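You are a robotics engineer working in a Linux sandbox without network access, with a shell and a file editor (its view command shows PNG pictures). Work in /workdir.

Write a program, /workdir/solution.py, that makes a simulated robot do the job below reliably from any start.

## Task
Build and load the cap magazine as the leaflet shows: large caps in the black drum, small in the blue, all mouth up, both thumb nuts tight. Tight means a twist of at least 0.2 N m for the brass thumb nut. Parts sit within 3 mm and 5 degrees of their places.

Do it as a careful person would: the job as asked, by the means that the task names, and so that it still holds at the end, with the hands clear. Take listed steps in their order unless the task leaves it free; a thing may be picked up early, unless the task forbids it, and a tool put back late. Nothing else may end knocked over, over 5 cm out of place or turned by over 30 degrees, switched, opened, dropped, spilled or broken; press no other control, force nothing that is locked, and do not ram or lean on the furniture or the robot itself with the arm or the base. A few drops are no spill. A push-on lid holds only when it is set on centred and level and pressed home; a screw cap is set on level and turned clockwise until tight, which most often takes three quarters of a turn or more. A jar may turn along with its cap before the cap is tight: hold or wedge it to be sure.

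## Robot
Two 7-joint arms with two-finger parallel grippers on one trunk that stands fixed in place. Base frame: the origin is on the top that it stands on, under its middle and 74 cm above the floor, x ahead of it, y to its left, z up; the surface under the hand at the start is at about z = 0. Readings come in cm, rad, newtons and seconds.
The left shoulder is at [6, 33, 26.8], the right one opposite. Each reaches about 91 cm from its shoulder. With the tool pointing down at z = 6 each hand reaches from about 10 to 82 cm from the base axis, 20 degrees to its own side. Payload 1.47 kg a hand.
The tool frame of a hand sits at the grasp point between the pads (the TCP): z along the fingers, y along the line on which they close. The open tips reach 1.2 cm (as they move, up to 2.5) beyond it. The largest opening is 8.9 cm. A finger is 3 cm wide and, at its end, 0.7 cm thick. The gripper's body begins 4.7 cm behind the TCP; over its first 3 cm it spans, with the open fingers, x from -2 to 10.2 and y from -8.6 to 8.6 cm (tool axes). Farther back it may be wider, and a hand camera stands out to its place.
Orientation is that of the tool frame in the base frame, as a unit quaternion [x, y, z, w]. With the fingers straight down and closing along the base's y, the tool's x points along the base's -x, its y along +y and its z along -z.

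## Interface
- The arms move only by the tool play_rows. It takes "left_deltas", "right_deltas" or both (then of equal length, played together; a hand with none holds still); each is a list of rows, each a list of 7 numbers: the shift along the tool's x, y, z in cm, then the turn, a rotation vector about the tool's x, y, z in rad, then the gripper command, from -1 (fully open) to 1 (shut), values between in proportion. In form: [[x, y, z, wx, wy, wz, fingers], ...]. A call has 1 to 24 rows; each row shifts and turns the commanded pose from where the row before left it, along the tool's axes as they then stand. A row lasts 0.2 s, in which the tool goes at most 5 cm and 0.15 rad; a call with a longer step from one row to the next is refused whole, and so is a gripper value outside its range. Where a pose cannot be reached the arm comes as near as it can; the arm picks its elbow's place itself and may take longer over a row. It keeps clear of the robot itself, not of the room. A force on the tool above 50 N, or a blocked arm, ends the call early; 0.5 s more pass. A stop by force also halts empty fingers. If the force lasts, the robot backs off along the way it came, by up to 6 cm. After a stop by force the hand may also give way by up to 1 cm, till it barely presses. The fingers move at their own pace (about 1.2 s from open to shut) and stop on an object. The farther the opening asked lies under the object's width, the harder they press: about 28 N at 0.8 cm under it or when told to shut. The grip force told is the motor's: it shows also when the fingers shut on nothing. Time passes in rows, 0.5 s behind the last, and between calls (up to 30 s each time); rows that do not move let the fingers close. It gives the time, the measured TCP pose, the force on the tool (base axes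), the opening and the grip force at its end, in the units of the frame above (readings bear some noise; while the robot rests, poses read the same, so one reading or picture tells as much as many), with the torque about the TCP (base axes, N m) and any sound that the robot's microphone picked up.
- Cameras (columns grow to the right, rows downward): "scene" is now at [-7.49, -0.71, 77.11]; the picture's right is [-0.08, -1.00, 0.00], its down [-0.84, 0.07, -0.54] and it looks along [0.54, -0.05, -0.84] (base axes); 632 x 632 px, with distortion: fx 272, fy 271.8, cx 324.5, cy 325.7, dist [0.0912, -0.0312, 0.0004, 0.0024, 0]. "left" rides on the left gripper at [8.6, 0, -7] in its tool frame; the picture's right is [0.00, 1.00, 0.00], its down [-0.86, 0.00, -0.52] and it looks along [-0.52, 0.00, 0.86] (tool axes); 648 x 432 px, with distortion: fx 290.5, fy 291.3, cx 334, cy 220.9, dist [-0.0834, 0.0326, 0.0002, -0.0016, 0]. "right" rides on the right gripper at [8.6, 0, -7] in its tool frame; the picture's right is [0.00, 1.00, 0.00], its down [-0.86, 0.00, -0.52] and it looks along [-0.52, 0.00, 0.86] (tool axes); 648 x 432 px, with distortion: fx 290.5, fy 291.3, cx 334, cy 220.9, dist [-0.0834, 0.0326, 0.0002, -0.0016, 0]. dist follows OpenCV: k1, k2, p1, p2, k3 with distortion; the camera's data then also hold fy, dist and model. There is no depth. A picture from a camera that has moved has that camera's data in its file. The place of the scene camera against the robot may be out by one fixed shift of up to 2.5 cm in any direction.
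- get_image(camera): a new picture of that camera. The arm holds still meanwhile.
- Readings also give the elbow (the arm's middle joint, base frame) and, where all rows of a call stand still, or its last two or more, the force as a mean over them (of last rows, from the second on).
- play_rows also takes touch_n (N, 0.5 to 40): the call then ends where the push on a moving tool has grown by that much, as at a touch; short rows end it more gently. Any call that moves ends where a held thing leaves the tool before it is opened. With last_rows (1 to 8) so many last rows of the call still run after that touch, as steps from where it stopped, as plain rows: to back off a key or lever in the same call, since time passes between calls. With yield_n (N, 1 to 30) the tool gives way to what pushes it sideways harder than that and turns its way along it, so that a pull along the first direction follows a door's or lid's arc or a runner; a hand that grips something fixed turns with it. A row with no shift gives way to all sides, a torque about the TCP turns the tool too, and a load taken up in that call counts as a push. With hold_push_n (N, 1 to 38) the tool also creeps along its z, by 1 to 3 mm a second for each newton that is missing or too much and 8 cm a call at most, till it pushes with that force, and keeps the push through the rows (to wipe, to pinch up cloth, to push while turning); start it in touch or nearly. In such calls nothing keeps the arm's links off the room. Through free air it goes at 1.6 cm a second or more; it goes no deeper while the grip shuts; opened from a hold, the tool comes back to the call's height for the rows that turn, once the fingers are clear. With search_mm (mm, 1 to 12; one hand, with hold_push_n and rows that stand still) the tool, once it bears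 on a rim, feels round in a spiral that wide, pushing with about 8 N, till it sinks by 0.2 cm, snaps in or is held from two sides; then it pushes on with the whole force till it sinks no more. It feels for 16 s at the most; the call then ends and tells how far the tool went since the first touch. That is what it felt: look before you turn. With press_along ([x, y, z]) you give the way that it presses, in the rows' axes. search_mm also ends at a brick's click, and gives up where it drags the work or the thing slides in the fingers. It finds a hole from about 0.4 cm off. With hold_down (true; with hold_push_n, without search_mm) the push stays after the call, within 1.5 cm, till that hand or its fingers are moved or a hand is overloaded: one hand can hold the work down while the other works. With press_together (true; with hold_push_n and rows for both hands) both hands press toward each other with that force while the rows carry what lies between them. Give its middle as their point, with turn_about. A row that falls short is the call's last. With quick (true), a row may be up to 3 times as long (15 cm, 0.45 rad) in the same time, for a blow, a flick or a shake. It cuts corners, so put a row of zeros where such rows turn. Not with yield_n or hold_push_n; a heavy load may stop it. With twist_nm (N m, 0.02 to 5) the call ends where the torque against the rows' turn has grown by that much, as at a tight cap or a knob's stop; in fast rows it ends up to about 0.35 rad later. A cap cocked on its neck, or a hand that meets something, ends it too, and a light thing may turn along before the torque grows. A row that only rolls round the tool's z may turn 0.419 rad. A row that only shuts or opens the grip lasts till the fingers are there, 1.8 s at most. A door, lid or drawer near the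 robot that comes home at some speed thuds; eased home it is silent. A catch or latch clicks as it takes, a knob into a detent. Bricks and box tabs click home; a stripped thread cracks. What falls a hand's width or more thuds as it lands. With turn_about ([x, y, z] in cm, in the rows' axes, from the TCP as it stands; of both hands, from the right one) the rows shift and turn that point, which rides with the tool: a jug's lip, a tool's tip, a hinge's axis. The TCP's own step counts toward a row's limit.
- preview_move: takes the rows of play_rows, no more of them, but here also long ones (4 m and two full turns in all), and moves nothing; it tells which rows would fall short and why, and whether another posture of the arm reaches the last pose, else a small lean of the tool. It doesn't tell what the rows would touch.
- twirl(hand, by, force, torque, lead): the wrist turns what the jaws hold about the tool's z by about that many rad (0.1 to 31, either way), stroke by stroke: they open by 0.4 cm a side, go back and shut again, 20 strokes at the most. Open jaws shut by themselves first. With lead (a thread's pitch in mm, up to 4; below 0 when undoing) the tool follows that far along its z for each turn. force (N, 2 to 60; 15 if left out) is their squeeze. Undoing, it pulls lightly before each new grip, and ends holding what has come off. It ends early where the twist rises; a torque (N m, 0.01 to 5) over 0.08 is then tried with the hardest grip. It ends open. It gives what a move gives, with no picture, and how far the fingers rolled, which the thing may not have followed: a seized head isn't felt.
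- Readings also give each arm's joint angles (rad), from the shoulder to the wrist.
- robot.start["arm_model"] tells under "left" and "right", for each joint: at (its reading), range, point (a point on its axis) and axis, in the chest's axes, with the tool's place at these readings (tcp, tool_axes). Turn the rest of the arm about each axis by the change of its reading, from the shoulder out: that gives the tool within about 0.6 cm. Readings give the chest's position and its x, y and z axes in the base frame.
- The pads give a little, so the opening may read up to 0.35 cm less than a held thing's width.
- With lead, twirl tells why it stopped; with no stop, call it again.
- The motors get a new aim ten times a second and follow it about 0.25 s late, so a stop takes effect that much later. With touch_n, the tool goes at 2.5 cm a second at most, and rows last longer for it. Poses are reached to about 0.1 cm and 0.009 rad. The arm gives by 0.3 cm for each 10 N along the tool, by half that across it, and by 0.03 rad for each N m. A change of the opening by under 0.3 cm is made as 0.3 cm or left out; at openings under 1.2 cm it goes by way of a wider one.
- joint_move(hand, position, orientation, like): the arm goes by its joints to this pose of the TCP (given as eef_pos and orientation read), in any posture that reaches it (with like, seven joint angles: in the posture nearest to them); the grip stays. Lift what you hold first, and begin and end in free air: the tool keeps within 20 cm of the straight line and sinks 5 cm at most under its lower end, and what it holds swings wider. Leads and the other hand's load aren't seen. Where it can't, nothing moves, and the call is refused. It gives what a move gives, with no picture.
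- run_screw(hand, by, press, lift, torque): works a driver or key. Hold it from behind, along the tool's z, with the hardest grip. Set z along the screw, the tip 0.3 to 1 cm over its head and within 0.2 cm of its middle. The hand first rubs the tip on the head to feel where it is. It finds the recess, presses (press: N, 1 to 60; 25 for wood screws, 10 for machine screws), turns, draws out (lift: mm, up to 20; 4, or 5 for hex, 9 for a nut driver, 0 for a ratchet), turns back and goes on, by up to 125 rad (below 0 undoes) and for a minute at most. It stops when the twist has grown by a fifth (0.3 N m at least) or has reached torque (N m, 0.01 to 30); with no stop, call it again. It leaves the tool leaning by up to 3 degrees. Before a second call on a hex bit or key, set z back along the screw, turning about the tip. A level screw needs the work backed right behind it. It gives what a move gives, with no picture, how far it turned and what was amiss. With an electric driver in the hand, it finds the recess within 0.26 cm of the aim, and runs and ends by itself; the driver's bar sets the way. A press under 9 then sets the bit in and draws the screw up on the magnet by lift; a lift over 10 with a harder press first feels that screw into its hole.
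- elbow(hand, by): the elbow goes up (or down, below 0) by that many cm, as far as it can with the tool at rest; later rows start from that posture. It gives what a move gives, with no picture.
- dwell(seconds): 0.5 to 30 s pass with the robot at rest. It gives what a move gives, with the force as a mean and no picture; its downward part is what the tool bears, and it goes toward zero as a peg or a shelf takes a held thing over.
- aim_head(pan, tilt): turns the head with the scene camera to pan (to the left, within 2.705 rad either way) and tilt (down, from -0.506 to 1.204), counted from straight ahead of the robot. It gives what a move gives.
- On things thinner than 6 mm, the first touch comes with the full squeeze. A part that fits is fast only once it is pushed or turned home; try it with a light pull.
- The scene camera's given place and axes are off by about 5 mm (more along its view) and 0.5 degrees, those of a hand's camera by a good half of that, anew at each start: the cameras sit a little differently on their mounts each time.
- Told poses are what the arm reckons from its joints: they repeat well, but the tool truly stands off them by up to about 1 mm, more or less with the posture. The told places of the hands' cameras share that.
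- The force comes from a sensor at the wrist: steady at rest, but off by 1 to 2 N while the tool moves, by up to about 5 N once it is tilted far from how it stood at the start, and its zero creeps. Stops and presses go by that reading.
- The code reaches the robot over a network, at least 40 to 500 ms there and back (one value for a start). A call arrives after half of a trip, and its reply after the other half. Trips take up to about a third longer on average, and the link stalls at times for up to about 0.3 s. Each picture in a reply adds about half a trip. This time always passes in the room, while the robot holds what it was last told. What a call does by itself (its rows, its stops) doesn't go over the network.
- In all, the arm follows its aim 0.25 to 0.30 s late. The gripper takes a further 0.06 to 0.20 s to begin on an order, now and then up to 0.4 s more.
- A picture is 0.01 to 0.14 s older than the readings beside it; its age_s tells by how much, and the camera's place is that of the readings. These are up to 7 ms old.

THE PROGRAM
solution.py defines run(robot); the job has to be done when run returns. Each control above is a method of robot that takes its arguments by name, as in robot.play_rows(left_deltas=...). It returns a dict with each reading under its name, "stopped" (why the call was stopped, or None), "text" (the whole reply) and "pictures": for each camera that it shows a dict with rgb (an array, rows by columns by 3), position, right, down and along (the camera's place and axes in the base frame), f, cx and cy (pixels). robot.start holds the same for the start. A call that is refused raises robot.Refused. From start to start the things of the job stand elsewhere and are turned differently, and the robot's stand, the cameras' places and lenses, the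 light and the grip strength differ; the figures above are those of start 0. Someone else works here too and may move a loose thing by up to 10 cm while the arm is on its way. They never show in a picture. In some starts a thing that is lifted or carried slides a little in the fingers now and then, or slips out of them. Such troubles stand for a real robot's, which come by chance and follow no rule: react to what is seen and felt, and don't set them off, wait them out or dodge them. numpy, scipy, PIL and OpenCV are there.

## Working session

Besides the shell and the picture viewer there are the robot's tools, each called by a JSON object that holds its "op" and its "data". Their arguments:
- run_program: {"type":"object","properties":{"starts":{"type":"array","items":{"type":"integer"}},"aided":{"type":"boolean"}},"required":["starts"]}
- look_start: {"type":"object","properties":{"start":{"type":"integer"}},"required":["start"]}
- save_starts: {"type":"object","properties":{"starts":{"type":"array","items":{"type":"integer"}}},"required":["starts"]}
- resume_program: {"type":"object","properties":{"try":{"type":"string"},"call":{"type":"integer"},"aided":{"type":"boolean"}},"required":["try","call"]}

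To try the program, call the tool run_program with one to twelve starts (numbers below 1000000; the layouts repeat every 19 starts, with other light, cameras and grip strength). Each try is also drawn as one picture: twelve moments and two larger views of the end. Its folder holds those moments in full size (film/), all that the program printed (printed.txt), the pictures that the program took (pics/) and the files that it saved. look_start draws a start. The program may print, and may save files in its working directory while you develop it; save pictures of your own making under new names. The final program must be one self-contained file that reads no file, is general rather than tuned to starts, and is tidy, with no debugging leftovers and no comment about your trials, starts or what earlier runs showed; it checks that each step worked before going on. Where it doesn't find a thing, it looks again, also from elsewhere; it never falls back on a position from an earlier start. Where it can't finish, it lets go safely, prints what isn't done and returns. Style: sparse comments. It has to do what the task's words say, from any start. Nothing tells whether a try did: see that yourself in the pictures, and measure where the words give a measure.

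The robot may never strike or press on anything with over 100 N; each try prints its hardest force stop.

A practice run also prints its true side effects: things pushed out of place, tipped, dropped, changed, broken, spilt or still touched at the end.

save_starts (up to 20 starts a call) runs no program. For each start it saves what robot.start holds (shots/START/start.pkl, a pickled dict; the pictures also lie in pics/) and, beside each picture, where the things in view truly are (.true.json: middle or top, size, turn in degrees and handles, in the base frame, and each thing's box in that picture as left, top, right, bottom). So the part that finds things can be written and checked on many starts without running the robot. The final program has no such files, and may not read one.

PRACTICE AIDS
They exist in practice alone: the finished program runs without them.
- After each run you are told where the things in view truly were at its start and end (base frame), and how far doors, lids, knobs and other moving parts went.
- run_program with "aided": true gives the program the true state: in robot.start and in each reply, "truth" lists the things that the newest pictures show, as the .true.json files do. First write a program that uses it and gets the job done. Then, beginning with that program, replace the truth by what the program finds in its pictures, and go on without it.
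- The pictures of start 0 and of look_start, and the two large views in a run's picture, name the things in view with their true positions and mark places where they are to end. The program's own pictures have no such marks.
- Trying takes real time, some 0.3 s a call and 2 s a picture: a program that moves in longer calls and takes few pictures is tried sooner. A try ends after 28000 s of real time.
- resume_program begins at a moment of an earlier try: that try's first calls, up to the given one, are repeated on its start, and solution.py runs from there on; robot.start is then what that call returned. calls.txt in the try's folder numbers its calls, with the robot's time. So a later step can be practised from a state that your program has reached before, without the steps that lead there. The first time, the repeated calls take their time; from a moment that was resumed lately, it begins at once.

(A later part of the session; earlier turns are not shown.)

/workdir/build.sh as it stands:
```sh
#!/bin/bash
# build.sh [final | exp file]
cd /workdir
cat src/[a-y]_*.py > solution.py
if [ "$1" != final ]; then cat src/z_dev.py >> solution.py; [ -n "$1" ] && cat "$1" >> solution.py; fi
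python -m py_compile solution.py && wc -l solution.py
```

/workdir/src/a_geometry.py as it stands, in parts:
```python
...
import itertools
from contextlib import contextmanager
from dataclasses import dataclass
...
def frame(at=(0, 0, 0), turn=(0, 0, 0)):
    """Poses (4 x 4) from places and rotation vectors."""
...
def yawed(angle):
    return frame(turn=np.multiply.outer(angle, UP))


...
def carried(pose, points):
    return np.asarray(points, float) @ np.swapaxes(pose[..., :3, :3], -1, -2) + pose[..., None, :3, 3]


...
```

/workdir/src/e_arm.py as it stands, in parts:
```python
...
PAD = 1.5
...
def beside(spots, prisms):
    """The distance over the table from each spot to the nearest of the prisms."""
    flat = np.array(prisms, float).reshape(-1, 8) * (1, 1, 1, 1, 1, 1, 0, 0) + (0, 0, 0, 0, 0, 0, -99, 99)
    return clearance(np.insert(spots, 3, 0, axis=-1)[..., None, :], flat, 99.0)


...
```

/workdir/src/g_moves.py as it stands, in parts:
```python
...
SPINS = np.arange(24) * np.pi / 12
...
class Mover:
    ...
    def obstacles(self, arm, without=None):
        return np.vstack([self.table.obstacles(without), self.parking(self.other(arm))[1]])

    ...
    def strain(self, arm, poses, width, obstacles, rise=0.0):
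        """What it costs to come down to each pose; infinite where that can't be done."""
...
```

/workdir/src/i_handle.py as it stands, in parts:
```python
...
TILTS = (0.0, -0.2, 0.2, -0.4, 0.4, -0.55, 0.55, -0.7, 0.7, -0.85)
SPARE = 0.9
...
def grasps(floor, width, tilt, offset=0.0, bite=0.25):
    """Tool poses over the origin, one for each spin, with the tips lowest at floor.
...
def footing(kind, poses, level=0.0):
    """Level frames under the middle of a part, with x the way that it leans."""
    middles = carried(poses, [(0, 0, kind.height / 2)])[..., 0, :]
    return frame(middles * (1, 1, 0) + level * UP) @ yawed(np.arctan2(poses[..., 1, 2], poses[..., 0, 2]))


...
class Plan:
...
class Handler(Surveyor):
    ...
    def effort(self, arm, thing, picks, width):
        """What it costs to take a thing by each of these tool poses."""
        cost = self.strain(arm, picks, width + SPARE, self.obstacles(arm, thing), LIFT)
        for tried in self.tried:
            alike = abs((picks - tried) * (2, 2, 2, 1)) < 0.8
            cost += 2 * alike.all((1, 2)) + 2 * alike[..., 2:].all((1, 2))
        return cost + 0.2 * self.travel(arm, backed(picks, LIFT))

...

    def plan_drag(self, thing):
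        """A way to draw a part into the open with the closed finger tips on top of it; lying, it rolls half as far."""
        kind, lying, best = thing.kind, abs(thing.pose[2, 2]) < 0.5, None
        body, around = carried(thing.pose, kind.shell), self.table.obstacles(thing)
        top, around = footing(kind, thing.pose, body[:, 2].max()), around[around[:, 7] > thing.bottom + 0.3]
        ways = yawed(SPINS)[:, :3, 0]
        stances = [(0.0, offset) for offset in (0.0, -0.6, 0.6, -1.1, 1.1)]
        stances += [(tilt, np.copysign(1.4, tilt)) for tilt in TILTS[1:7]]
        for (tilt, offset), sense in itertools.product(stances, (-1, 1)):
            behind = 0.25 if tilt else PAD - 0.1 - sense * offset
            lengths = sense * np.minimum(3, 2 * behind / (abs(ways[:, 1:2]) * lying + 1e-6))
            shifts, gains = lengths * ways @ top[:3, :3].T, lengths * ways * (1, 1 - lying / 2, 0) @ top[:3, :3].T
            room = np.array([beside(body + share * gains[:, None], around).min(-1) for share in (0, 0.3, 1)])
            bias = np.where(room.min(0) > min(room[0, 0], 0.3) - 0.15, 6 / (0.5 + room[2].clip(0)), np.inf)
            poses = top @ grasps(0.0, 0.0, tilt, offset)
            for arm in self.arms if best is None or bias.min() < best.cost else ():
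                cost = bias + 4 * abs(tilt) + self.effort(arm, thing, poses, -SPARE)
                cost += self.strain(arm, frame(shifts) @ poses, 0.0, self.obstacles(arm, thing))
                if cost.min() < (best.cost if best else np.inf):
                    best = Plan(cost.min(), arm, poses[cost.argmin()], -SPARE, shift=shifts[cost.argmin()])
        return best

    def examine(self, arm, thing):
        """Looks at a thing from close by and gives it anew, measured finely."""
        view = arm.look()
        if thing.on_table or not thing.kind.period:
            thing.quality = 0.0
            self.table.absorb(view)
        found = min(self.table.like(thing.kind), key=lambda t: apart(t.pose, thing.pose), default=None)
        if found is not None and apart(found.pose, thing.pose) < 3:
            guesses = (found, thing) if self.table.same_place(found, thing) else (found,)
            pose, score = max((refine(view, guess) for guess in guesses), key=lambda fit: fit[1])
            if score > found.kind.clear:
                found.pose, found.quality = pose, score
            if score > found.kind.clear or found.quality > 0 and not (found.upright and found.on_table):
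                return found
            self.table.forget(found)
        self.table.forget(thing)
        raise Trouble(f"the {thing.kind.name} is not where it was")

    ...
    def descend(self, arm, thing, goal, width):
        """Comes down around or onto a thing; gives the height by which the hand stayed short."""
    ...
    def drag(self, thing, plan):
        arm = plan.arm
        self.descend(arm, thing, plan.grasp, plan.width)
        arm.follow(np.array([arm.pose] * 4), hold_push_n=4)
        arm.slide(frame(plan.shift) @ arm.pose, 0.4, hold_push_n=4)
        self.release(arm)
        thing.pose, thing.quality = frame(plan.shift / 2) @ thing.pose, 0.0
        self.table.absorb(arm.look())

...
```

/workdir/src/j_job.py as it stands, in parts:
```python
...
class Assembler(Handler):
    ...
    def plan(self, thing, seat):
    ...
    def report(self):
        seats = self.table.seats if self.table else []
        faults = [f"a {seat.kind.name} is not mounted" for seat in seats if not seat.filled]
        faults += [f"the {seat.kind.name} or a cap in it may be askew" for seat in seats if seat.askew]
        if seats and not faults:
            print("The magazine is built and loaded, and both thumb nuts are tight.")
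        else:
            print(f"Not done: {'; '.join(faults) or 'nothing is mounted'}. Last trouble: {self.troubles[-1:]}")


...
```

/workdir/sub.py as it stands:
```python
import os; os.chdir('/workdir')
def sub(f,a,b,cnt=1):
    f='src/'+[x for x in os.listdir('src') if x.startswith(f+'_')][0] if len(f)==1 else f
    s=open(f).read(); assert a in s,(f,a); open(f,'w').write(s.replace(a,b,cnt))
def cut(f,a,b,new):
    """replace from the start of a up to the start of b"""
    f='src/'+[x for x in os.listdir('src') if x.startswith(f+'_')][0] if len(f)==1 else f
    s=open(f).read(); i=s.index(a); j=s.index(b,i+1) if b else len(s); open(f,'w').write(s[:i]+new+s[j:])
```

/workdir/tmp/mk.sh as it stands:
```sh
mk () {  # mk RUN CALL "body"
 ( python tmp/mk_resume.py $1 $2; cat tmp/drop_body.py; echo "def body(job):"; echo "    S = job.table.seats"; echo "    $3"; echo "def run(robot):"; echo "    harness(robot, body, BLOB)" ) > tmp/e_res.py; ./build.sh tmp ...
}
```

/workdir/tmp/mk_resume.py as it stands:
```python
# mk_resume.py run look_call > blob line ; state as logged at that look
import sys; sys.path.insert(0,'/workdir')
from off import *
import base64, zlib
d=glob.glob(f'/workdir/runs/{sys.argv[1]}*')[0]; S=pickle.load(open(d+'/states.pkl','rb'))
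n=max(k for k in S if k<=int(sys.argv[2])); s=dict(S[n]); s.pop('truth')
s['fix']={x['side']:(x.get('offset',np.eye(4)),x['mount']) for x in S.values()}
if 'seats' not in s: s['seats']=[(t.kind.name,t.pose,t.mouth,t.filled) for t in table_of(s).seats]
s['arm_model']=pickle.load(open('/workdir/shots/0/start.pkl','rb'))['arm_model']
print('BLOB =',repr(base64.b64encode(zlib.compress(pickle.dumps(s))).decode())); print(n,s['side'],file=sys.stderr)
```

{"op": "resume_program", "data": {"try": "012_start13", "call": 201, "aided": true}}

```text
start 13: the program ran to its end; ended at 554 s after 68 calls; force stops 0; side effects: none; picture: runs/032_start13/film.png
truly, at the start (base frame, cm): black drum middle [71.5, -15.4, 1.3], turned -26.0 degrees; large weld cap middle [75.5, 21.6, 1.0], turned 26.0 degrees; large weld cap middle [81.7, -0.9, 1.0], turned 142.0 degrees; large weld cap middle [83.3, 20.4, 1.0], turned -82.0 degrees; large weld cap middle [62.4, 12.9, 1.0], turned -169.0 degrees; large weld cap middle [71.5, -0.7, 1.0], turned -151.0 degrees; large weld cap middle [61.2, 20.0, 1.0], turned -9.0 degrees; blue drum middle [29.0, 24.9, 1.3], turned -88.0 degrees; small weld cap middle [45.0, 10.6, 0.8], turned 56.0 degrees; small weld cap middle [18.9, 6.3, 0.8], turned 48.0 degrees; small weld cap middle [41.1, 10.8, 0.8], turned -49.0 degrees; small weld cap middle [62.0, 7.1, 0.8], turned -126.0 degrees; small weld cap middle [36.4, -16.2, 0.8], turned 11.0 degrees; small weld cap middle [45.1, 16.0, 0.8], turned -175.0 degrees; clear cover middle [52.2, -16.4, 1.6], turned 178.0 degrees; brass thumb nut middle [67.6, 18.8, 0.9], turned 22.0 degrees
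truly, at the end (base frame, cm): black drum middle [57.6, 0.0, 2.7], turned 1.0 degrees; large weld cap middle [69.3, 12.3, 0.8], turned 46.0 degrees; large weld cap middle [83.3, 20.4, 1.0], turned -82.0 degrees; large weld cap middle [64.0, 14.4, 0.8], turned -9.0 degrees; large weld cap middle [70.6, -2.4, 0.8], turned 170.0 degrees; large weld cap middle [61.2, 20.0, 1.0], turned -9.0 degrees; blue drum middle [46.4, 0.0, 2.7], turned -120.0 degrees; small weld cap middle [47.6, 7.6, 0.6], turned 17.0 degrees; small weld cap middle [18.9, 6.3, 0.8], turned 48.0 degrees; small weld cap middle [51.4, -3.3, 2.0], turned 6.0 degrees; small weld cap middle [35.9, -17.5, 0.6], turned -30.0 degrees; small weld cap middle [47.0, 13.3, 0.8], turned 156.0 degrees; clear cover middle [52.2, -16.4, 1.6], turned 178.0 degrees; brass thumb nut middle [70.2, 18.7, 0.9], turned 8.0 degrees; brass thumb nut middle [49.6, 8.3, 0.9], turned -72.0 degrees; leaflet middle [50.3, -34.3, 13.3], turned -179.0 degrees
Not done: a large cap is not mounted; a large cap is not mounted; a large cap is not mounted; a large cap is not mounted; a large cap is not mounted; a large cap is not mounted; a small cap is not mounted; a small cap is not mounted; a small cap is not mounted; a small cap is not mounted; a small cap is not mounted; a small cap is not mounted; a cover is not mounted; a thumb nut is not mounted; a thumb nut is not mounted. Last trouble: ['the large cap is not where it was']
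t 554.0 troubles {'the large cap is not where it was': 1}
```

```bash
cd /workdir; grep -E "lying|DRAGRES|TROUBLE|plan drag" runs/032_start13/log.txt | cut -c1-420; grep -B3 -A4 -m4 "hold_push" runs/032_start13/log.txt | cut -c1-230 | head -30
```

```text
  lying [('large cap', array([79.59, -2.18,  0.8 ]), array([-0.88, -0.48,  0.  ])), ('large cap', array([71.15, -2.42,  0.8 ]), array([-0.25, -0.97,  0.  ])), ('large cap', array([67.5, 12.5,  0.8]), array([-0.7 ,  0.71,  0.  ])), ('large cap', array([62.71, 14.51,  0.8 ]), array([0.15, 0.99, 0.  ])), ('small cap', array([ 35.81, -17.27,   0.65]), array([-0.51, -0.86,  0.  ])), ('small cap', array([46.02, 14.22,  0.6
  plan drag large cap [79.59 -2.18  0.8 ] [-0.88 -0.48  0.  ] ('left', np.float64(4.44), '[79.49 -2.12  4.52] yaw 148.8 tilt 31.5', array([-0.49,  0.3 ,  0.  ]))
  TROUBLE in examine: the large cap is not where it was
  plan drag large cap [71.15 -2.42  0.8 ] [-0.25 -0.97  0.  ] ('left', np.float64(2.96), '[71.91 -2.85  4.36] yaw 150.7 tilt 11.5', array([-0.45,  0.25,  0.  ]))
  plan drag large cap [71.16 -2.47  0.8 ] [-0.17 -0.98  0.  ] ('left', np.float64(2.88), '[71.95 -2.84  4.36] yaw 155.0 tilt 11.5', array([-0.47,  0.22,  0.  ]))
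  DRAGRESULT None large cap axis [-0.17 -0.98  0.  ] shift [-0.47  0.22  0.  ] moved [-0.5  0.1  0. ] tilt 90 tool tilt 11
  plan drag large cap [67.54 12.53  0.8 ] [-0.7   0.71  0.  ] ('left', np.float64(3.81), '[67.54 12.53  4.11] yaw -165.6 tilt 0.0', array([2.91, 0.75, 0.  ]))
  plan drag large cap [67.53 12.55  0.8 ] [-0.74  0.67  0.  ] ('left', np.float64(3.33), '[67.53 12.55  4.11] yaw -162.5 tilt 0.0', array([2.86, 0.9 , 0.  ]))
  DRAGRESULT 0 large cap axis [-0.74  0.67  0.  ] shift [2.86 0.9  0.  ] moved [ 1.8 -0.3  0. ] tilt 90 tool tilt 1
  plan drag large cap [62.68 14.5   0.8 ] [0.2  0.98 0.  ] ('left', np.float64(3.16), '[62.09 14.63  4.11] yaw 168.2 tilt 0.0', array([ 2.94, -0.61,  0.  ]))
  plan drag large cap [62.76 14.53  0.8 ] [0.16 0.99 0.  ] ('left', np.float64(2.98), '[62.16 14.63  4.11] yaw 170.8 tilt 0.0', array([ 2.96, -0.48,  0.  ]))
  DRAGRESULT 90 large cap axis [0.16 0.99 0.  ] shift [ 2.96 -0.48  0.  ] moved [ 1.3 -0.1  0. ] tilt 90 tool tilt 1
  plan drag small cap [ 35.81 -17.27   0.65] [-0.51 -0.86  0.  ] ('left', np.float64(4.66), '[ 36.11 -16.21   3.81] yaw 74.4 tilt 0.0', array([0.62, 2.23, 0.  ]))
  plan drag small cap [ 35.78 -17.29   0.65] [-0.51 -0.86  0.  ] ('left', np.float64(4.17), '[ 36.07 -16.23   3.81] yaw 74.5 tilt 0.0', array([0.62, 2.23, 0.  ]))
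  DRAGRESULT 45 small cap axis [-0.51 -0.86  0.  ] shift [0.62 2.23 0.  ] moved [ 0.2 -0.2  0. ] tilt 90 tool tilt 1
  plan drag small cap [46.02 14.22  0.65] [ 0.79 -0.61  0.  ] ('left', np.float64(4.54), '[46.89 13.55  3.81] yaw 142.4 tilt 0.0', array([ 2.38, -1.83,  0.  ]))
  plan drag small cap [46.03 14.19  0.65] [ 0.78 -0.63  0.  ] ('left', np.float64(4.39), '[47.03 13.75  3.81] yaw 156.1 tilt 0.0', array([ 2.12, -0.94,  0.  ]))
  plan drag small cap [46.03 14.2   0.65] [ 0.79 -0.62  0.  ] ('left', np.float64(4.35), '[46.9  13.52  3.81] yaw 141.8 tilt 0.0', array([ 2.36, -1.86,  0.  ]))
  plan drag small cap [46.01 14.24  0.65] [ 0.79 -0.62  0.  ] ('left', np.float64(4.34), '[46.87 13.56  3.81] yaw 142.0 tilt 0.0', array([ 2.36, -1.85,  0.  ]))
  DRAGRESULT 180 small cap axis [ 0.79 -0.62  0.  ] shift [ 2.36 -1.85  0.  ] moved [ 1.  -0.9  0.2] tilt 180 tool tilt 1
[19] t=462.2 play_rows l n=2  [71.85 -2.83  5.12] yaw 155.2 tilt 11.3 w=0.0 gf=16.3 F=[0.8, 0.2, 0.4] q=[0.5, 1.1, -0.1, 0.9, 0.1, 0.9, 0.0]  
[20] preview every row is in reach
[21] t=463.9 play_rows l n=2 {'touch_n': 5} [71.86 -2.82  4.37] yaw 154.6 tilt 11.8 w=0.0 gf=15.7 F=[0.5, 0.3, 0.2] q=[0.5, 1.1, -0.1, 0.9, 0.1, 0.9, 0.0]  
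[22] t=465.6 play_rows l n=4 {'hold_push_n': 4} [72.14 -2.92  4.2 ] yaw 154.6 tilt 12.0 w=0.0 gf=15.8 F=[0.8, -0.1, 3.6] q=[0.5, 1.1, -0.1, 0.9, 0.1, 0.9, 0.0]  
[23] t=466.9 play_rows l n=2 {'hold_push_n': 4} [71.61 -2.79  4.19] yaw 154.6 tilt 12.0 w=0.0 gf=15.0 F=[0.5, -0.2, 3.8] q=[0.5, 1.1, -0.1, 1.0, 0.1, 0.9, 0.0]  
[24] t=469.4 play_rows l n=4  [71.64 -2.67  8.38] yaw 154.6 tilt 11.9 w=0.0 gf=16.1 F=[0.8, -0.3, -0.3] q=[0.5, 1.0, -0.1, 1.0, 0.1, 1.0, 0.0]  
[25] picture left
  absorb: [0, 0, 1, 2, 2, 7, 5] odd [('large cap', [70.9, -2.4, 0.8], 0.0, 0.0), ('large cap', [62.7, 14.5, 0.8], 0.0, np.float64(0.65)), ('small cap', [35.8, -17.3, 0.6], 0.0, np.float64(0.74)), ('small cap', [46.0, 14.2, 0.6], 0
  dragged TRUE large weld cap d=[-0.32 -0.04 -0.  ] dyaw 0.0 tilt 90
--
[28] t=477.2 play_rows l n=2  [67.43 12.59  4.89] yaw -162.9 tilt 0.6 w=0.0 gf=16.5 F=[0.2, 0.2, 0.0] q=[0.3, 0.8, -0.0, 1.4, 0.0, 0.9, 0.6]  
[29] preview every row is in reach
[30] t=478.9 play_rows l n=2 {'touch_n': 5} [67.47 12.53  4.12] yaw -162.4 tilt 0.3 w=0.0 gf=16.2 F=[0.6, 0.1, 0.1] q=[0.3, 0.8, -0.0, 1.4, 0.0, 0.9, 0.6]  
[31] t=480.6 play_rows l n=4 {'hold_push_n': 4} [67.57 12.55  3.96] yaw -162.3 tilt 0.2 w=0.0 gf=14.7 F=[-0.6, 0.6, 4.3] q=[0.3, 0.8, -0.0, 1.4, 0.0, 0.9, 0.6]  
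[32] t=483.1 play_rows l n=8 {'hold_push_n': 4} [70.42 13.53  3.92] yaw -162.3 tilt 0.3 w=0.0 gf=15.1 F=[-0.4, 0.9, 3.2] q=[0.3, 0.9, -0.0, 1.2, 0.0, 1.0, 0.6]  
[33] t=484.8 play_rows l n=4  [70.26 13.53  8.32] yaw -162.4 tilt 0.3 w=0.0 gf=15.6 F=[0.6, -0.2, -0.3] q=[0.3, 0.9, -0.0, 1.2, 0.0, 1.1, 0.6]  
[34] picture left
  absorb: [0, 0, 1, 2, 2, 7, 5] odd [('small cap', [35.8, -17.3, 0.6], 0.0, np.float64(0.74)), ('small cap', [46.0, 14.2, 0.6], 0.0, np.float64(0.63)), ('small cap', [51.5, -3.2, 2.2], 1.0, np.float64(0.47)), ('large cap', [79.7, 
  dragged TRUE large weld cap d=[ 0.34 -0.7  -0.  ] dyaw 0.0 tilt 90
```

```bash
cd /workdir; python - <<'E'
from sub import *
cut('i',"    def plan_drag(self","    def examine(self",'''    def plan_drag(self, thing):
        """A way to draw a part into the open with the closed finger tips on top of it; it rolls half as far."""
        body, around, best = carried(thing.pose, thing.kind.shell), self.table.obstacles(thing), None
        top, around = footing(thing.kind, thing.pose, body[:, 2].max()), around[around[:, 7] > thing.bottom + 0.3]
        stances = [(0.0, offset) for offset in (0.0, -0.6, 0.6, -1.0, 1.0)]
        stances += [(tilt, np.copysign(1.4, tilt)) for tilt in TILTS[1:7]]
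        for (tilt, offset), sense in itertools.product(stances, (-1, 1)):
            behind = 0.3 if tilt else PAD - sense * offset
            lengths = np.minimum(3, 2 * behind / (abs(np.sin(SPINS)) + 1e-6))
            shifts = sense * lengths[:, None] * (top @ yawed(SPINS))[:, :3, 0]
            room = np.array([beside(body + share * shifts[:, None], around).min(-1) for share in (0, 0.15, 0.5)])
            bias = np.where(room.min(0) > min(room[0, 0], 0.3) - 0.1, 6 / (0.5 + room[2].clip(0)), np.inf)
            bias += 4 * abs(tilt) + 3 * abs(offset * np.cos(SPINS))
            poses = top @ grasps(0.0, 0.0, tilt, offset)
            for arm in self.arms if bias.min() < (best.cost if best else np.inf) else ():
                cost = bias + self.effort(arm, thing, poses, -SPARE)
                cost += self.strain(arm, frame(shifts) @ poses, 0.0, self.obstacles(arm, thing))
                if cost.min() < (best.cost if best else np.inf):
                    best = Plan(cost.min(), arm, poses[cost.argmin()], thing.kind.width, shift=shifts[cost.argmin()])
        return best

''')
sub('i',"self.descend(arm, thing, plan.grasp, plan.width)\n        arm.follow","self.descend(arm, thing, plan.grasp, -SPARE)\n        arm.follow")
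sub('j','''        faults = [f"a {seat.kind.name} is not mounted" for seat in seats if not seat.filled]
''','''        empty = Counter(seat.kind.name for seat in seats if not seat.filled)
        faults = [f"{count} x {name} not mounted" for name, count in empty.items()]
''')
sub('a',"from contextlib","from collections import Counter\nfrom contextlib")
E
source tmp/mk.sh; mk 012 201 "tb = job.table; tb.loose = [t for t in tb.loose if t.kind not in CAPS]; [tb.absorb(job.view_of(job.arms, np.array(p), 26)) for p in ((52,-3,0),(44,12,0),(66,12,0),(75,-2,0),(36,-15,0),(52,-3,0))]; job.survey = lambda: None; job.work()"
```

```text
2153 solution.py200 left
```

{"op": "resume_program", "data": {"try": "012_start13", "call": 201, "aided": true}}

```text
start 13: the program ran to its end; ended at 2823 s after 768 calls; force stops 0; side effects: none; picture: runs/033_start13/film.png
truly, at the start (base frame, cm): black drum middle [71.5, -15.4, 1.3], turned -26.0 degrees; large weld cap middle [75.5, 21.6, 1.0], turned 26.0 degrees; large weld cap middle [81.7, -0.9, 1.0], turned 142.0 degrees; large weld cap middle [83.3, 20.4, 1.0], turned -82.0 degrees; large weld cap middle [62.4, 12.9, 1.0], turned -169.0 degrees; large weld cap middle [71.5, -0.7, 1.0], turned -151.0 degrees; large weld cap middle [61.2, 20.0, 1.0], turned -9.0 degrees; blue drum middle [29.0, 24.9, 1.3], turned -88.0 degrees; small weld cap middle [45.0, 10.6, 0.8], turned 56.0 degrees; small weld cap middle [18.9, 6.3, 0.8], turned 48.0 degrees; small weld cap middle [41.1, 10.8, 0.8], turned -49.0 degrees; small weld cap middle [62.0, 7.1, 0.8], turned -126.0 degrees; small weld cap middle [36.4, -16.2, 0.8], turned 11.0 degrees; small weld cap middle [45.1, 16.0, 0.8], turned -175.0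 degrees; clear cover middle [52.2, -16.4, 1.6], turned 178.0 degrees; brass thumb nut middle [67.6, 18.8, 0.9], turned 22.0 degrees
truly, at the end (base frame, cm): black drum middle [57.6, 0.0, 2.7], turned 1.0 degrees; large weld cap middle [59.5, -3.1, 2.7], turned -116.0 degrees; large weld cap middle [61.3, 0.0, 2.7], turned 32.0 degrees; large weld cap middle [55.8, 3.1, 2.7], turned -5.0 degrees; large weld cap middle [55.9, -3.1, 2.7], turned 149.0 degrees; large weld cap middle [59.4, 3.2, 2.7], turned -147.0 degrees; large weld cap middle [54.1, 0.0, 2.7], turned -27.0 degrees; blue drum middle [46.4, 0.0, 2.7], turned -122.0 degrees; small weld cap middle [44.7, 3.2, 2.7], turned 88.0 degrees; small weld cap middle [50.0, -0.1, 2.7], turned 18.0 degrees; small weld cap middle [42.8, 0.1, 2.7], turned -148.0 degrees; small weld cap middle [48.1, -3.2, 2.7], turned -92.0 degrees; small weld cap middle [44.5, -3.1, 2.7], turned 12.0 degrees; small weld cap middle [48.3, 3.1, 2.7], turned -33.0 degrees; clear cover middle [52.0, 0.0, 5.6], turned 180.0 degrees; brass thumb nut middle [46.4, 0.0, 5.5], turned 74.0 degrees
The magazine is built and loaded, and both thumb nuts are tight.
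t 2823.2 troubles {'the fingers did not close well on a smal': 4, 'slip': 1, 'there is no way to take the small cap': 5, 'the small cap is not where it was': 3, 'right hand out of reach, approached as f': 1, 'the thumb nut does not run down its stud': 1}
```

```bash
cd /workdir; grep -E "TROUBLE|plan drag|dragged|=== |Error|examine.*(5[012]\.[0-9]* +-[2-7])" runs/033_start13/log.txt | cut -c1-200
```

```text
=== fill large cap [54.05 -0.02  1.7 ] yaw 179.9 tilt 0.0
=== fill large cap [55.85 -3.14  1.7 ] yaw -120.1 tilt 0.0
=== fill large cap [55.85  3.1   1.7 ] yaw 119.9 tilt 0.0
=== fill large cap [59.45 -3.14  1.7 ] yaw -60.1 tilt 0.0
=== fill large cap [59.45  3.1   1.7 ] yaw 59.9 tilt 0.0
=== fill large cap [61.25 -0.02  1.7 ] yaw -0.1 tilt 0.0
=== fill small cap [50.05 -0.01  1.9 ] yaw -0.1 tilt 0.0
  examine small cap [51.34 -2.96  1.4 ] yaw -0.0 tilt 0.0 0.65 moved 0.23 TRUE small weld cap d=[ 0.06 -0.34 -0.2 ] dyaw 0.0 tilt 82
  TROUBLE in take: the fingers did not close well on a small cap
  examine small cap [51.92 -3.74  2.05] yaw 125.1 tilt 90.0 0.81 moved 0.97 TRUE small weld cap d=[-0.06 -0.01 -0.05] dyaw 0.0 tilt 82
  examine small cap [52.17 -3.96  2.05] yaw 128.5 tilt 90.0 0.6 moved 0.0 TRUE small weld cap d=[-0.27  0.23 -0.05] dyaw 0.0 tilt 82
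  TROUBLE in advance: stopped in row 3 (right hand): the held thing left the tool; the commanded pose is now the measured one
  examine small cap [51.71 -2.59  1.4 ] yaw -0.0 tilt 0.0 0.73 moved 0.27 TRUE small weld cap d=[-0.21 -0.41 -0.2 ] dyaw 0.0 tilt 82
  examine small cap [51.34 -2.8   1.4 ] yaw -0.0 tilt 0.0 0.57 moved 0.0 TRUE small weld cap d=[ 0.16 -0.2  -0.2 ] dyaw 0.0 tilt 82
  TROUBLE in take: the fingers did not close well on a small cap
  examine small cap [51.72 -3.29  2.05] yaw 127.0 tilt 90.0 0.82 moved 0.62 TRUE small weld cap d=[ 0.26 -0.35 -0.05] dyaw 0.0 tilt 82
  TROUBLE in approach: there is no way to take the small cap
=== fill small cap [48.25 -3.13  1.9 ] yaw -60.1 tilt 0.0
=== fill small cap [48.25  3.11  1.9 ] yaw 59.9 tilt 0.0
=== fill small cap [44.65 -3.13  1.9 ] yaw -120.1 tilt 0.0
=== fill small cap [44.65  3.11  1.9 ] yaw 119.9 tilt 0.0
  examine small cap [51.72 -3.29  2.05] yaw 127.0 tilt 90.0 0.82 moved 2.0 TRUE small weld cap d=[ 0.26 -0.35 -0.05] dyaw 0.0 tilt 82
  TROUBLE in approach: there is no way to take the small cap
=== fill small cap [42.85 -0.01  1.9 ] yaw 179.9 tilt 0.0
  plan drag small cap [51.24 -2.65  2.05] [-0.6  0.8  0. ] ('right', np.float64(11.23), '[51.76 -3.35  5.46] yaw -53.0 tilt 11.5', array([ 1.81, -2.4 ,  0.  ]))
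  TROUBLE in examine: the small cap is not where it was
  examine small cap [51.43 -2.73  1.4 ] yaw -0.0 tilt 0.0 0.64 moved 0.2 TRUE small weld cap d=[ 0.07 -0.27 -0.2 ] dyaw 0.0 tilt 82
  TROUBLE in take: the fingers did not close well on a small cap
  examine small cap [51.66 -2.45  1.4 ] yaw -0.0 tilt 0.0 0.73 moved 0.37 TRUE small weld cap d=[-0.16 -0.45 -0.2 ] dyaw 0.0 tilt 82
  examine small cap [52.04 -2.23  1.4 ] yaw -0.0 tilt 0.0 0.6 moved 0.0 TRUE small weld cap d=[-0.54 -0.67 -0.2 ] dyaw 0.0 tilt 82
  TROUBLE in take: the fingers did not close well on a small cap
  TROUBLE in examine: the small cap is not where it was
  examine small cap [52.09 -3.26  2.05] yaw 143.3 tilt 90.0 0.78 moved 0.02 TRUE small weld cap d=[ 0.05 -0.12 -0.05] dyaw 0.0 tilt 82
  TROUBLE in approach: there is no way to take the small cap
  plan drag small cap [51.45 -2.78  2.05] [-0.8  0.6  0. ] ('right', np.float64(11.96), '[51.53 -2.88  5.62] yaw -51.7 tilt 31.5', array([ 1.44, -1.82,  0.  ]))
  examine small cap [52.12 -3.36  2.05] yaw 139.0 tilt 90.0 0.73 moved 0.1 TRUE small weld cap d=[-0.01 -0.07 -0.05] dyaw 0.0 tilt 82
  plan drag small cap [51.51 -2.83  2.05] [-0.75  0.66  0.  ] ('right', np.float64(11.59), '[51.58 -2.93  5.62] yaw -56.0 tilt 31.5', array([ 1.3 , -1.92,  0.  ]))
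  dragged TRUE small weld cap d=[-0.66  0.89 -0.05] dyaw 0.0 tilt 82
  plan drag small cap [52.16 -3.79  2.05] [-0.75  0.66  0.  ] ('right', np.float64(4.15), '[51.51 -4.55  5.21] yaw -131.0 tilt 0.0', array([-0.66, -0.75,  0.  ]))
  examine small cap [50.76 -2.32  2.05] yaw -38.2 tilt 90.0 0.7 moved 2.83 TRUE small weld cap d=[ 0.11 -0.08 -0.05] dyaw 0.0 tilt 82
  plan drag small cap [51.39 -2.82  2.05] [ 0.79 -0.62  0.  ] ('right', np.float64(12.27), '[51.91 -3.52  5.46] yaw 126.8 tilt 11.5', array([ 1.39, -1.86, -0.  ]))
  examine small cap [51.4  -2.89  1.4 ] yaw -0.0 tilt 0.0 0.75 moved 0.85 TRUE small weld cap d=[ 0.1  -0.01 -0.2 ] dyaw 0.0 tilt 82
  plan drag small cap [51.4  -2.89  2.2 ] [0. 0. 1.] ('right', np.float64(5.05), '[51.24 -2.31  5.51] yaw 105.0 tilt 0.0', array([ 0.78, -2.9 , -0.  ]))
  examine small cap [51.32 -3.06  1.4 ] yaw -0.0 tilt 0.0 0.71 moved 0.19 TRUE small weld cap d=[ 0.18  0.16 -0.2 ] dyaw 0.0 tilt 82
  plan drag small cap [51.32 -3.06  2.2 ] [0. 0. 1.] ('right', np.float64(4.23), '[51.17 -2.48  5.51] yaw 105.0 tilt 0.0', array([ 0.78, -2.9 , -0.  ]))
  dragged TRUE small weld cap d=[-0.21  1.61 -0.2 ] dyaw 0.0 tilt 82
  plan drag small cap [51.61 -2.77  2.05] [-0.77  0.64  0.  ] ('right', np.float64(11.21), '[52.19 -3.59  5.21] yaw 125.1 tilt 0.0', array([ 1.72, -2.46, -0.  ]))
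  examine small cap [52.13 -3.34  2.05] yaw 140.9 tilt 90.0 0.78 moved 0.11 TRUE small weld cap d=[-0.01 -0.07 -0.05] dyaw 0.0 tilt 82
  plan drag small cap [51.51 -2.83  2.05] [-0.78  0.63  0.  ] ('right', np.float64(11.17), '[52.1  -3.64  5.21] yaw 125.9 tilt 0.0', array([ 1.76, -2.43, -0.  ]))
  dragged TRUE small weld cap d=[-1.19  0.75 -0.05] dyaw 0.0 tilt 90
  examine small cap [51.89 -3.76  2.05] yaw 147.1 tilt 90.0 0.75 moved 1.37 TRUE small weld cap d=[-0.02  0.03 -0.05] dyaw 0.0 tilt 90
  TROUBLE in examine: the small cap is not where it was
  examine small cap [50.09 -3.18  2.05] yaw 21.2 tilt 90.0 0.73 moved 1.25 TRUE small weld cap d=[ 0.37 -0.4  -0.05] dyaw 0.0 tilt 90
  TROUBLE in approach: there is no way to take the small cap
  plan drag small cap [50.83 -2.9   2.05] [0.93 0.36 0.  ] ('right', np.float64(18.68), '[50.74 -2.82  5.62] yaw 141.2 tilt 31.5', array([ 0.54, -0.43, -0.  ]))
  examine small cap [51.93 -3.64  2.05] yaw 148.6 tilt 90.0 0.75 moved 1.9 TRUE small weld cap d=[-0.04 -0.08 -0.05] dyaw 0.0 tilt 90
  plan drag small cap [51.24 -3.22  2.05] [-0.85  0.52  0.  ] ('right', np.float64(12.02), '[51.22 -4.22  5.21] yaw 88.6 tilt 0.0', array([-0.03, -1.15, -0.  ]))
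  examine small cap [51.85 -3.62  2.05] yaw 148.6 tilt 90.0 0.8 moved 0.08 TRUE small weld cap d=[ 0.03 -0.1  -0.05] dyaw 0.0 tilt 90
  plan drag small cap [51.17 -3.2   2.05] [-0.85  0.52  0.  ] ('right', np.float64(13.22), '[51.07 -3.14  5.62] yaw 148.6 tilt 31.5', array([ 2.56, -1.56, -0.  ]))
  examine small cap [51.92 -3.62  2.05] yaw 149.9 tilt 90.0 0.8 moved 0.07 TRUE small weld cap d=[-0.03 -0.08 -0.05] dyaw 0.0 tilt 90
  plan drag small cap [51.23 -3.22  2.05] [-0.87  0.5   0.  ] ('right', np.float64(12.35), '[51.23 -4.22  5.21] yaw 89.9 tilt 0.0', array([-0.  , -1.15, -0.  ]))
  examine small cap [51.89 -3.58  2.05] yaw 149.5 tilt 90.0 0.79 moved 0.04 TRUE small weld cap d=[-0.   -0.12 -0.05] dyaw 0.0 tilt 90
  plan drag small cap [51.2  -3.18  2.05] [-0.86  0.51  0.  ] ('right', np.float64(13.65), '[51.1  -3.12  5.62] yaw 149.5 tilt 31.5', array([ 2.58, -1.52, -0.  ]))
  TROUBLE in approach: there is no way to take the small cap
  examine small cap [51.88 -3.62  2.05] yaw 146.4 tilt 90.0 0.72 moved 0.04 TRUE small weld cap d=[-0.01 -0.12 -0.05] dyaw 0.0 tilt 90
=== fill cover [52.05 -0.02  4.1 ] yaw -90.1 tilt 0.0
=== fill thumb nut [57.65 -0.02  4.6 ] yaw -90.1 tilt 0.0
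=== fill thumb nut [46.45 -0.01  4.6 ] yaw -90.1 tilt 0.0
  TROUBLE in go: right hand out of reach, approached as far as the arm can
  TROUBLE in advance: the thumb nut does not run down its stud
```

```bash
cd /workdir; awk '/=== fill thumb nut/{c++} c>=2' runs/033_start13/log.txt | cut -c1-330 | sed 's/np.float64//g' | head -70
```

```text
=== fill thumb nut [46.45 -0.01  4.6 ] yaw -90.1 tilt 0.0
  plan thumb nut [70.21 18.75  0.9 ] ('left', (1.41), '[70.21 18.75  3.09] yaw 165.0 tilt 0.0', '')
[712] t=2077.7 play_rows r n=7  [57.59 -0.15 38.77] yaw 118.9 tilt 0.4 w=4.23 gf=0.1 F=[-0.6, -0.6, 0.7] q=[0.6, 0.8, -0.1, 0.4, 0.1, 2.0, 1.6]  {'right hand out of reach, approached as far as the arm can': 'row 6 (row 6: the arm is stretched; short by 0.3 cm and 0.0 rad)'}
  TROUBLE in go: right hand out of reach, approached as far as the arm can
  plan thumb nut [70.21 18.75  0.9 ] ('left', (3.5), '[70.21 18.75  3.09] yaw -165.0 tilt 0.0', '')
[713] t=2080.9 joint_move r n=0  [ 37.07 -33.04  39.03] yaw -179.9 tilt 0.3 w=4.23 gf=0.0 F=[0.0, -0.4, 0.1] q=[0.0, -0.5, -0.0, 2.1, -0.0, 1.6, 0.0]  
[714] t=2082.4 play_rows l n=1  [19.95 60.66 38.98] yaw -117.1 tilt 0.4 w=3.64 gf=0.1 F=[0.3, 0.2, -0.3] q=[-1.1, -0.5, -0.0, 2.1, -0.0, 1.6, -0.0]  
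[715] t=2087.2 play_rows l n=18  [70.23 18.81  7.24] yaw -164.8 tilt 0.3 w=3.64 gf=0.0 F=[0.6, -0.1, -0.2] q=[-0.2, 0.9, 0.6, 1.3, -0.5, 1.1, 0.7]  
[716] picture left
  absorb: [0, 0, 0, 2, 1, 0, 0] odd [] unseen 0
  examine thumb nut [70.21 18.73  0.  ] yaw -0.0 tilt 0.0 0.78 moved 0.03 TRUE brass thumb nut d=[-0.01 -0.03 -0.  ] dyaw 0.0 tilt 0
  plan thumb nut [70.21 18.73  0.9 ] ('left', (2.02), '[70.21 18.73  3.09] yaw -165.0 tilt 0.0', '')
[717] t=2089.7 play_rows l n=2  [70.05 18.73  5.23] yaw -165.2 tilt 0.3 w=3.64 gf=0.0 F=[0.0, -0.2, -0.2] q=[-0.2, 0.9, 0.6, 1.3, -0.5, 1.1, 0.8]  
[718] preview every row is in reach
[719] t=2092.1 play_rows l n=5 {'touch_n': 5} [70.23 18.76  2.97] yaw -165.2 tilt 0.3 w=3.64 gf=0.1 F=[0.4, 0.0, -0.3] q=[-0.2, 1.0, 0.6, 1.3, -0.5, 1.0, 0.8]  
[720] t=2093.6 play_rows l n=1  [70.25 18.77  3.02] yaw -165.1 tilt 0.3 w=2.72 gf=17.2 F=[0.4, -0.2, -0.1] q=[-0.2, 1.0, 0.6, 1.3, -0.5, 1.0, 0.8]  
[721] t=2095.2 play_rows l n=3  [70.21 18.78  7.27] yaw -165.1 tilt 0.3 w=2.72 gf=16.7 F=[0.3, 0.0, -1.0] q=[-0.2, 0.9, 0.6, 1.3, -0.5, 1.1, 0.7]  
[722] t=2097.5 play_rows l n=3  [70.2  18.77 12.37] yaw -165.2 tilt 0.3 w=2.72 gf=17.0 F=[0.2, 0.2, -1.1] q=[-0.2, 0.9, 0.6, 1.2, -0.5, 1.2, 0.7]  
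[723] t=2099.7 joint_move l n=0  [46.54  0.06 12.45] yaw 164.8 tilt 0.4 w=2.72 gf=17.1 F=[0.6, 0.2, -0.6] q=[0.7, 0.3, 0.0, 2.0, 0.0, 0.9, 0.4]  
[724] t=2101.0 play_rows l n=2  [46.48 -0.05  9.39] yaw 164.7 tilt 0.3 w=2.72 gf=17.1 F=[0.4, 0.0, -0.7] q=[0.7, 0.3, 0.0, 2.0, -0.0, 0.8, 0.4]  
[725] picture left
  held thumb nut fit shift [0.   0.   0.02] 0.0 TRUE brass thumb nut d=[-0.04  0.05  0.03] dyaw 0.0 tilt 0
[726] t=2102.7 play_rows l n=1 {'touch_n': 5} [46.51 -0.05  8.96] yaw 165.2 tilt 0.4 w=2.72 gf=16.6 F=[0.1, 0.1, -0.6] q=[0.7, 0.4, 0.0, 2.0, -0.0, 0.8, 0.4]  
[727] t=2104.7 play_rows l n=6 {'touch_n': 5} [46.5  -0.05  8.37] yaw 164.7 tilt 0.3 w=2.72 gf=17.0 F=[0.6, 0.2, 0.0] q=[0.7, 0.4, 0.0, 2.0, -0.0, 0.8, 0.4] STOP stopped in row 5 (left hand): the force on the tool changed by as much as was asked; the commanded pose now lies on the row's line, as far along as the tool got 
[728] t=2168.6 twirl l n=0 {'by': 31, 'force': 15, 'torque': 0.3, 'lead': 1.25} [46.36 -0.02  7.95] yaw -55.8 tilt 0.7 w=4.12 gf=0.0 F=[0.2, -0.2, 0.0] q=[-0.1, 0.5, 0.9, 2.0, -0.6, 0.9, -3.0]  {'fingers rolled': 19.548, 'strokes': 7}
[729] t=2169.7 play_rows l n=1  [46.32 -0.01  7.98] yaw -55.9 tilt 0.1 w=4.12 gf=0.1 F=[0.1, -0.1, -0.1] q=[-0.1, 0.5, 0.9, 2.0, -0.5, 0.8, -3.1]  
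[730] t=2230.9 twirl l n=0 {'by': 31, 'force': 15, 'torque': 0.3, 'lead': 1.25} [46.38 -0.01  7.82] yaw -55.9 tilt 0.9 w=4.12 gf=0.0 F=[0.1, -0.5, -0.4] q=[-0.1, 0.5, 0.9, 2.0, -0.6, 0.8, -3.0]  {'fingers rolled': 15.708, 'strokes': 6}
[731] t=2232.0 play_rows l n=1  [46.4   0.06  7.82] yaw -55.9 tilt 0.3 w=4.12 gf=0.1 F=[0.3, -0.2, -0.2] q=[-0.1, 0.6, 0.9, 2.0, -0.6, 0.9, -3.1]  
[732] t=2293.3 twirl l n=0 {'by': 31, 'force': 15, 'torque': 0.3, 'lead': 1.25} [46.33  0.3   7.9 ] yaw -79.8 tilt 0.5 w=4.09 gf=0.1 F=[-0.5, -0.5, -0.5] q=[-0.4, 1.6, 1.7, 1.9, -1.5, 1.7, -3.1]  {'fingers rolled': 6.266, 'strokes': 8}
[733] t=2294.4 play_rows l n=1  [46.36  0.04  7.9 ] yaw -79.9 tilt 0.0 w=4.09 gf=0.0 F=[0.2, -0.7, -0.4] q=[-0.4, 1.6, 1.7, 1.9, -1.5, 1.7, -3.1]  
[734] t=2366.1 twirl l n=0 {'by': 31, 'force': 15, 'torque': 0.3, 'lead': 1.25} [46.39 -0.01  7.98] yaw -59.3 tilt 0.5 w=4.2 gf=0.0 F=[0.0, -0.7, -0.5] q=[-0.3, 0.8, 1.2, 2.0, -0.9, 1.0, -2.9]  {'fingers rolled': 12.217, 'strokes': 8}
[735] t=2367.3 play_rows l n=1  [46.38 -0.    7.98] yaw -59.3 tilt 0.3 w=4.2 gf=0.0 F=[0.0, -0.5, -0.5] q=[-0.3, 0.8, 1.2, 2.0, -0.9, 1.0, -2.9]  
[736] t=2416.5 twirl l n=0 {'by': 31, 'force': 15, 'torque': 0.3, 'lead': 1.25} [46.45  0.02  8.11] yaw 34.4 tilt 0.0 w=4.2 gf=0.0 F=[-0.2, -0.1, 0.0] q=[-0.0, 0.5, 0.8, 2.0, -0.5, 0.8, -1.5] STOP the twist at the wrist rose to the torque asked for {'fingers rolled': 7.226, 'strokes': 5}
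[737] t=2483.7 twirl l n=0 {'by': -31, 'force': 15, 'torque': 1.0, 'lead': -1.25} [46.36  0.04  8.48] yaw -25.4 tilt 0.6 w=4.23 gf=0.0 F=[-0.2, -0.3, -0.3] q=[1.4, 0.5, -0.8, 2.0, 0.5, 0.8, 3.1]  {'fingers rolled': -17.802, 'strokes': 6}
[738] t=2484.8 play_rows l n=1  [46.36  0.04  8.48] yaw -25.4 tilt 0.2 w=4.23 gf=0.0 F=[-0.4, -0.3, -0.3] q=[1.4, 0.5, -0.8, 2.0, 0.5, 0.8, 3.1]  
[739] t=2559.1 twirl l n=0 {'by': -31, 'force': 15, 'torque': 1.0, 'lead': -1.25} [46.42  0.02  8.97] yaw -24.8 tilt 0.8 w=4.12 gf=0.1 F=[-0.2, -0.2, -0.3] q=[1.4, 0.5, -0.8, 2.0, 0.5, 0.9, 3.1]  {'fingers rolled': -15.708, 'strokes': 6}
[740] t=2560.2 play_rows l n=1  [46.41  0.03  8.96] yaw -25.0 tilt 0.1 w=4.12 gf=0.0 F=[0.0, -0.3, -0.7] q=[1.4, 0.5, -0.8, 2.0, 0.5, 0.9, 3.1]  
[741] t=2620.5 twirl l n=0 {'by': -31, 'force': 15, 'torque': 1.0, 'lead': -1.25} [46.62  0.1   9.63] yaw -24.7 tilt 0.5 w=0.0 gf=11.5 F=[0.1, -0.6, -0.2] q=[1.4, 0.5, -0.8, 2.0, 0.5, 0.9, 3.1] STOP the grip shut on nothing {'fingers rolled': -12.566, 'strokes': 5}
  TROUBLE in advance: the thumb nut does not run down its stud
[742] t=2622.1 play_rows l n=1  [46.58 -0.05  9.59] yaw -24.8 tilt 0.6 w=1.79 gf=0.0 F=[-1.4, -1.2, 3.2] q=[1.4, 0.5, -0.8, 2.0, 0.5, 0.9, 3.1]  
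[743] t=2624.3 play_rows l n=1  [46.59  0.13  9.41] yaw -24.7 tilt 0.8 w=8.79 gf=0.2 F=[0.2, -0.5, -0.5] q=[1.4, 0.5, -0.8, 2.0, 0.5, 0.9, 3.1]  
[744] t=2628.9 joint_move l n=0  [36.87 33.04 39.01] yaw -179.9 tilt 0.0 w=8.79 gf=0.1 F=[0.2, -0.4, -0.7] q=[0.0, -0.5, 0.0, 2.1, 0.0, 1.6, 0.0]  
[745] t=2633.0 joint_move l n=0  [49.47 -0.07 14.29] yaw -0.1 tilt 20.0 w=8.79 gf=0.1 F=[-0.2, -0.4, -0.4] q=[0.5, 0.6, 0.0, 1.5, 0.2, 1.4, -2.6]  
[746] picture left
  absorb: [0, 0, 0, 2, 1, 0, 0] odd [('thumb nut', [46.4, -0.0, 6.3], 1.0, 1.0)] unseen 37
  plan thumb nut [46.45 -0.01  6.35] ('left', (0.06), '[46.45 -0.01  8.54] yaw -0.1 tilt 0.0', '')
[747] t=2635.8 play_rows l n=1  [49.43 -0.06 14.25] yaw 0.0 tilt 20.0 w=3.67 gf=0.1 F=[-0.3, -0.1, -0.3] q=[0.5, 0.6, 0.0, 1.5, 0.2, 1.4, -2.6]  
[748] t=2637.6 play_rows l n=4  [46.36  0.03 12.79] yaw 0.2 tilt 0.0 w=3.67 gf=0.1 F=[-0.1, -0.7, -0.5] q=[0.7, 0.3, 0.0, 2.0, -0.0, 0.9, -2.4]  
[749] picture left
  absorb: [0, 0, 0, 2, 1, 0, 0] odd [('thumb nut', [46.4, -0.0, 6.3], 1.0, 1.0)] unseen 0
  examine thumb nut [46.35 -0.02  5.45] yaw -90.1 tilt 0.0 0.77 moved 0.1 TRUE brass thumb nut d=[ 0.05  0.02 -0.15] dyaw 0.0 tilt 0
  plan thumb nut [46.35 -0.02  6.35] ('left', (0.0), '[46.35 -0.02  8.54] yaw -0.1 tilt 0.0', '')
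[750] t=2639.8 play_rows l n=2  [46.25  0.05 10.49] yaw -0.3 tilt 0.1 w=3.67 gf=0.1 F=[-0.3, -0.7, -0.3] q=[0.7, 0.3, 0.0, 2.0, -0.0, 0.8, -2.4]  
[751] preview every row is in reach
[752] t=2641.9 play_rows l n=4 {'touch_n': 5} [46.35  0.01  8.56] yaw -0.3 tilt 0.1 w=3.67 gf=0.1 F=[0.0, -0.5, 0.2] q=[0.7, 0.4, 0.0, 2.0, -0.0, 0.8, -2.4]  
[753] t=2644.1 play_rows l n=1  [46.33 -0.    8.55] yaw -0.0 tilt 0.0 w=2.72 gf=21.4 F=[0.5, -0.6, -0.2] q=[0.7, 0.4, 0.0, 2.0, -0.0, 0.8, -2.4]  
[754] picture left
  held thumb nut fit shift [ 0.    0.   -0.08] 0.0 TRUE brass thumb nut d=[ 0.05  0.03 -0.15] dyaw 0.0 tilt 0
[755] t=2646.1 play_rows l n=1 {'touch_n': 5} [46.33 -0.    8.55] yaw 0.0 tilt 0.1 w=2.72 gf=20.6 F=[0.4, -0.9, -0.2] q=[0.7, 0.4, 0.0, 2.0, -0.0, 0.8, -2.4] STOP stopped in row 1 (left hand): the force on the tool changed by as much as was asked; the commanded pose now lies on the row's line, as far along as the tool got 
[756] t=2647.4 play_rows l n=4 {'touch_n': 5} [46.35 -0.    8.55] yaw -0.0 tilt 0.3 w=2.72 gf=20.1 F=[-1.7, -0.4, 0.8] q=[0.7, 0.4, 0.0, 2.0, -0.0, 0.8, -2.4] STOP stopped in row 2 (left hand): the force on the tool changed by as much as was asked; the commanded pose now lies on the row's line, as far along as the tool got 
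[757] t=2708.5 twirl l n=0 {'by': 31, 'force': 15, 'torque': 0.3, 'lead': 1.25} [46.35 -0.09  8.26] yaw -20.0 tilt 0.5 w=4.12 gf=0.0 F=[0.0, -0.5, -0.2] q=[0.1, 0.4, 0.6, 2.0, -0.4, 0.8, -2.5]  {'fingers rolled': 16.057, 'strokes': 6}
[758] t=2709.6 play_rows l n=1  [46.37  0.05  8.24] yaw -20.1 tilt 0.4 w=4.12 gf=0.1 F=[0.1, -0.6, 0.0] q=[0.1, 0.4, 0.6, 2.0, -0.4, 0.8, -2.6]  
[759] t=2770.8 twirl l n=0 {'by': 31, 'force': 15, 'torque': 0.3, 'lead': 1.25} [46.44 -0.05  7.87] yaw -50.4 tilt 0.2 w=4.12 gf=0.1 F=[0.1, -0.3, -0.5] q=[-0.1, 0.5, 0.8, 2.0, -0.5, 0.8, -3.0]  {'fingers rolled': 16.232, 'strokes': 6}
[760] t=2771.9 play_rows l n=1  [46.41  0.06  7.88] yaw -50.4 tilt 0.2 w=4.12 gf=0.1 F=[0.3, -0.2, -0.3] q=[-0.1, 0.5, 0.8, 2.0, -0.5, 0.8, -3.0]  
[761] t=2807.2 twirl l n=0 {'by': 31, 'force': 15, 'torque': 0.3, 'lead': 1.25} [46.41 -0.03  7.77] yaw -18.8 tilt 0.1 w=4.17 gf=0.1 F=[0.0, -0.4, -0.7] q=[-0.0, 0.5, 0.8, 2.0, -0.5, 0.8, -2.5] STOP the twist at the wrist rose to the torque asked for {'fingers rolled': 5.69, 'strokes': 4}
[762] t=2808.9 play_rows l n=4  [46.45  0.04 12.47] yaw -18.8 tilt 0.1 w=4.17 gf=0.0 F=[0.2, -0.3, -0.5] q=[-0.1, 0.4, 0.8, 2.0, -0.4, 0.9, -2.5]  
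[763] picture left
  confirm True ['TRUE brass thumb nut d=[-0.05  0.01  0.  ] dyaw 0.0 tilt 0'] []
[764] t=2811.4 play_rows l n=1  [46.45  0.03 12.44] yaw -18.8 tilt 0.1 w=8.85 gf=0.1 F=[0.3, -0.4, -0.3] q=[-0.1, 0.4, 0.8, 2.0, -0.4, 0.9, -2.5]  
[765] t=2814.0 play_rows l n=8  [55.17  0.85 14.86] yaw 14.9 tilt 20.1 w=8.85 gf=0.0 F=[-0.1, -0.4, -0.5] q=[0.1, 0.8, 0.7, 1.3, -0.2, 1.4, -2.2]  
```

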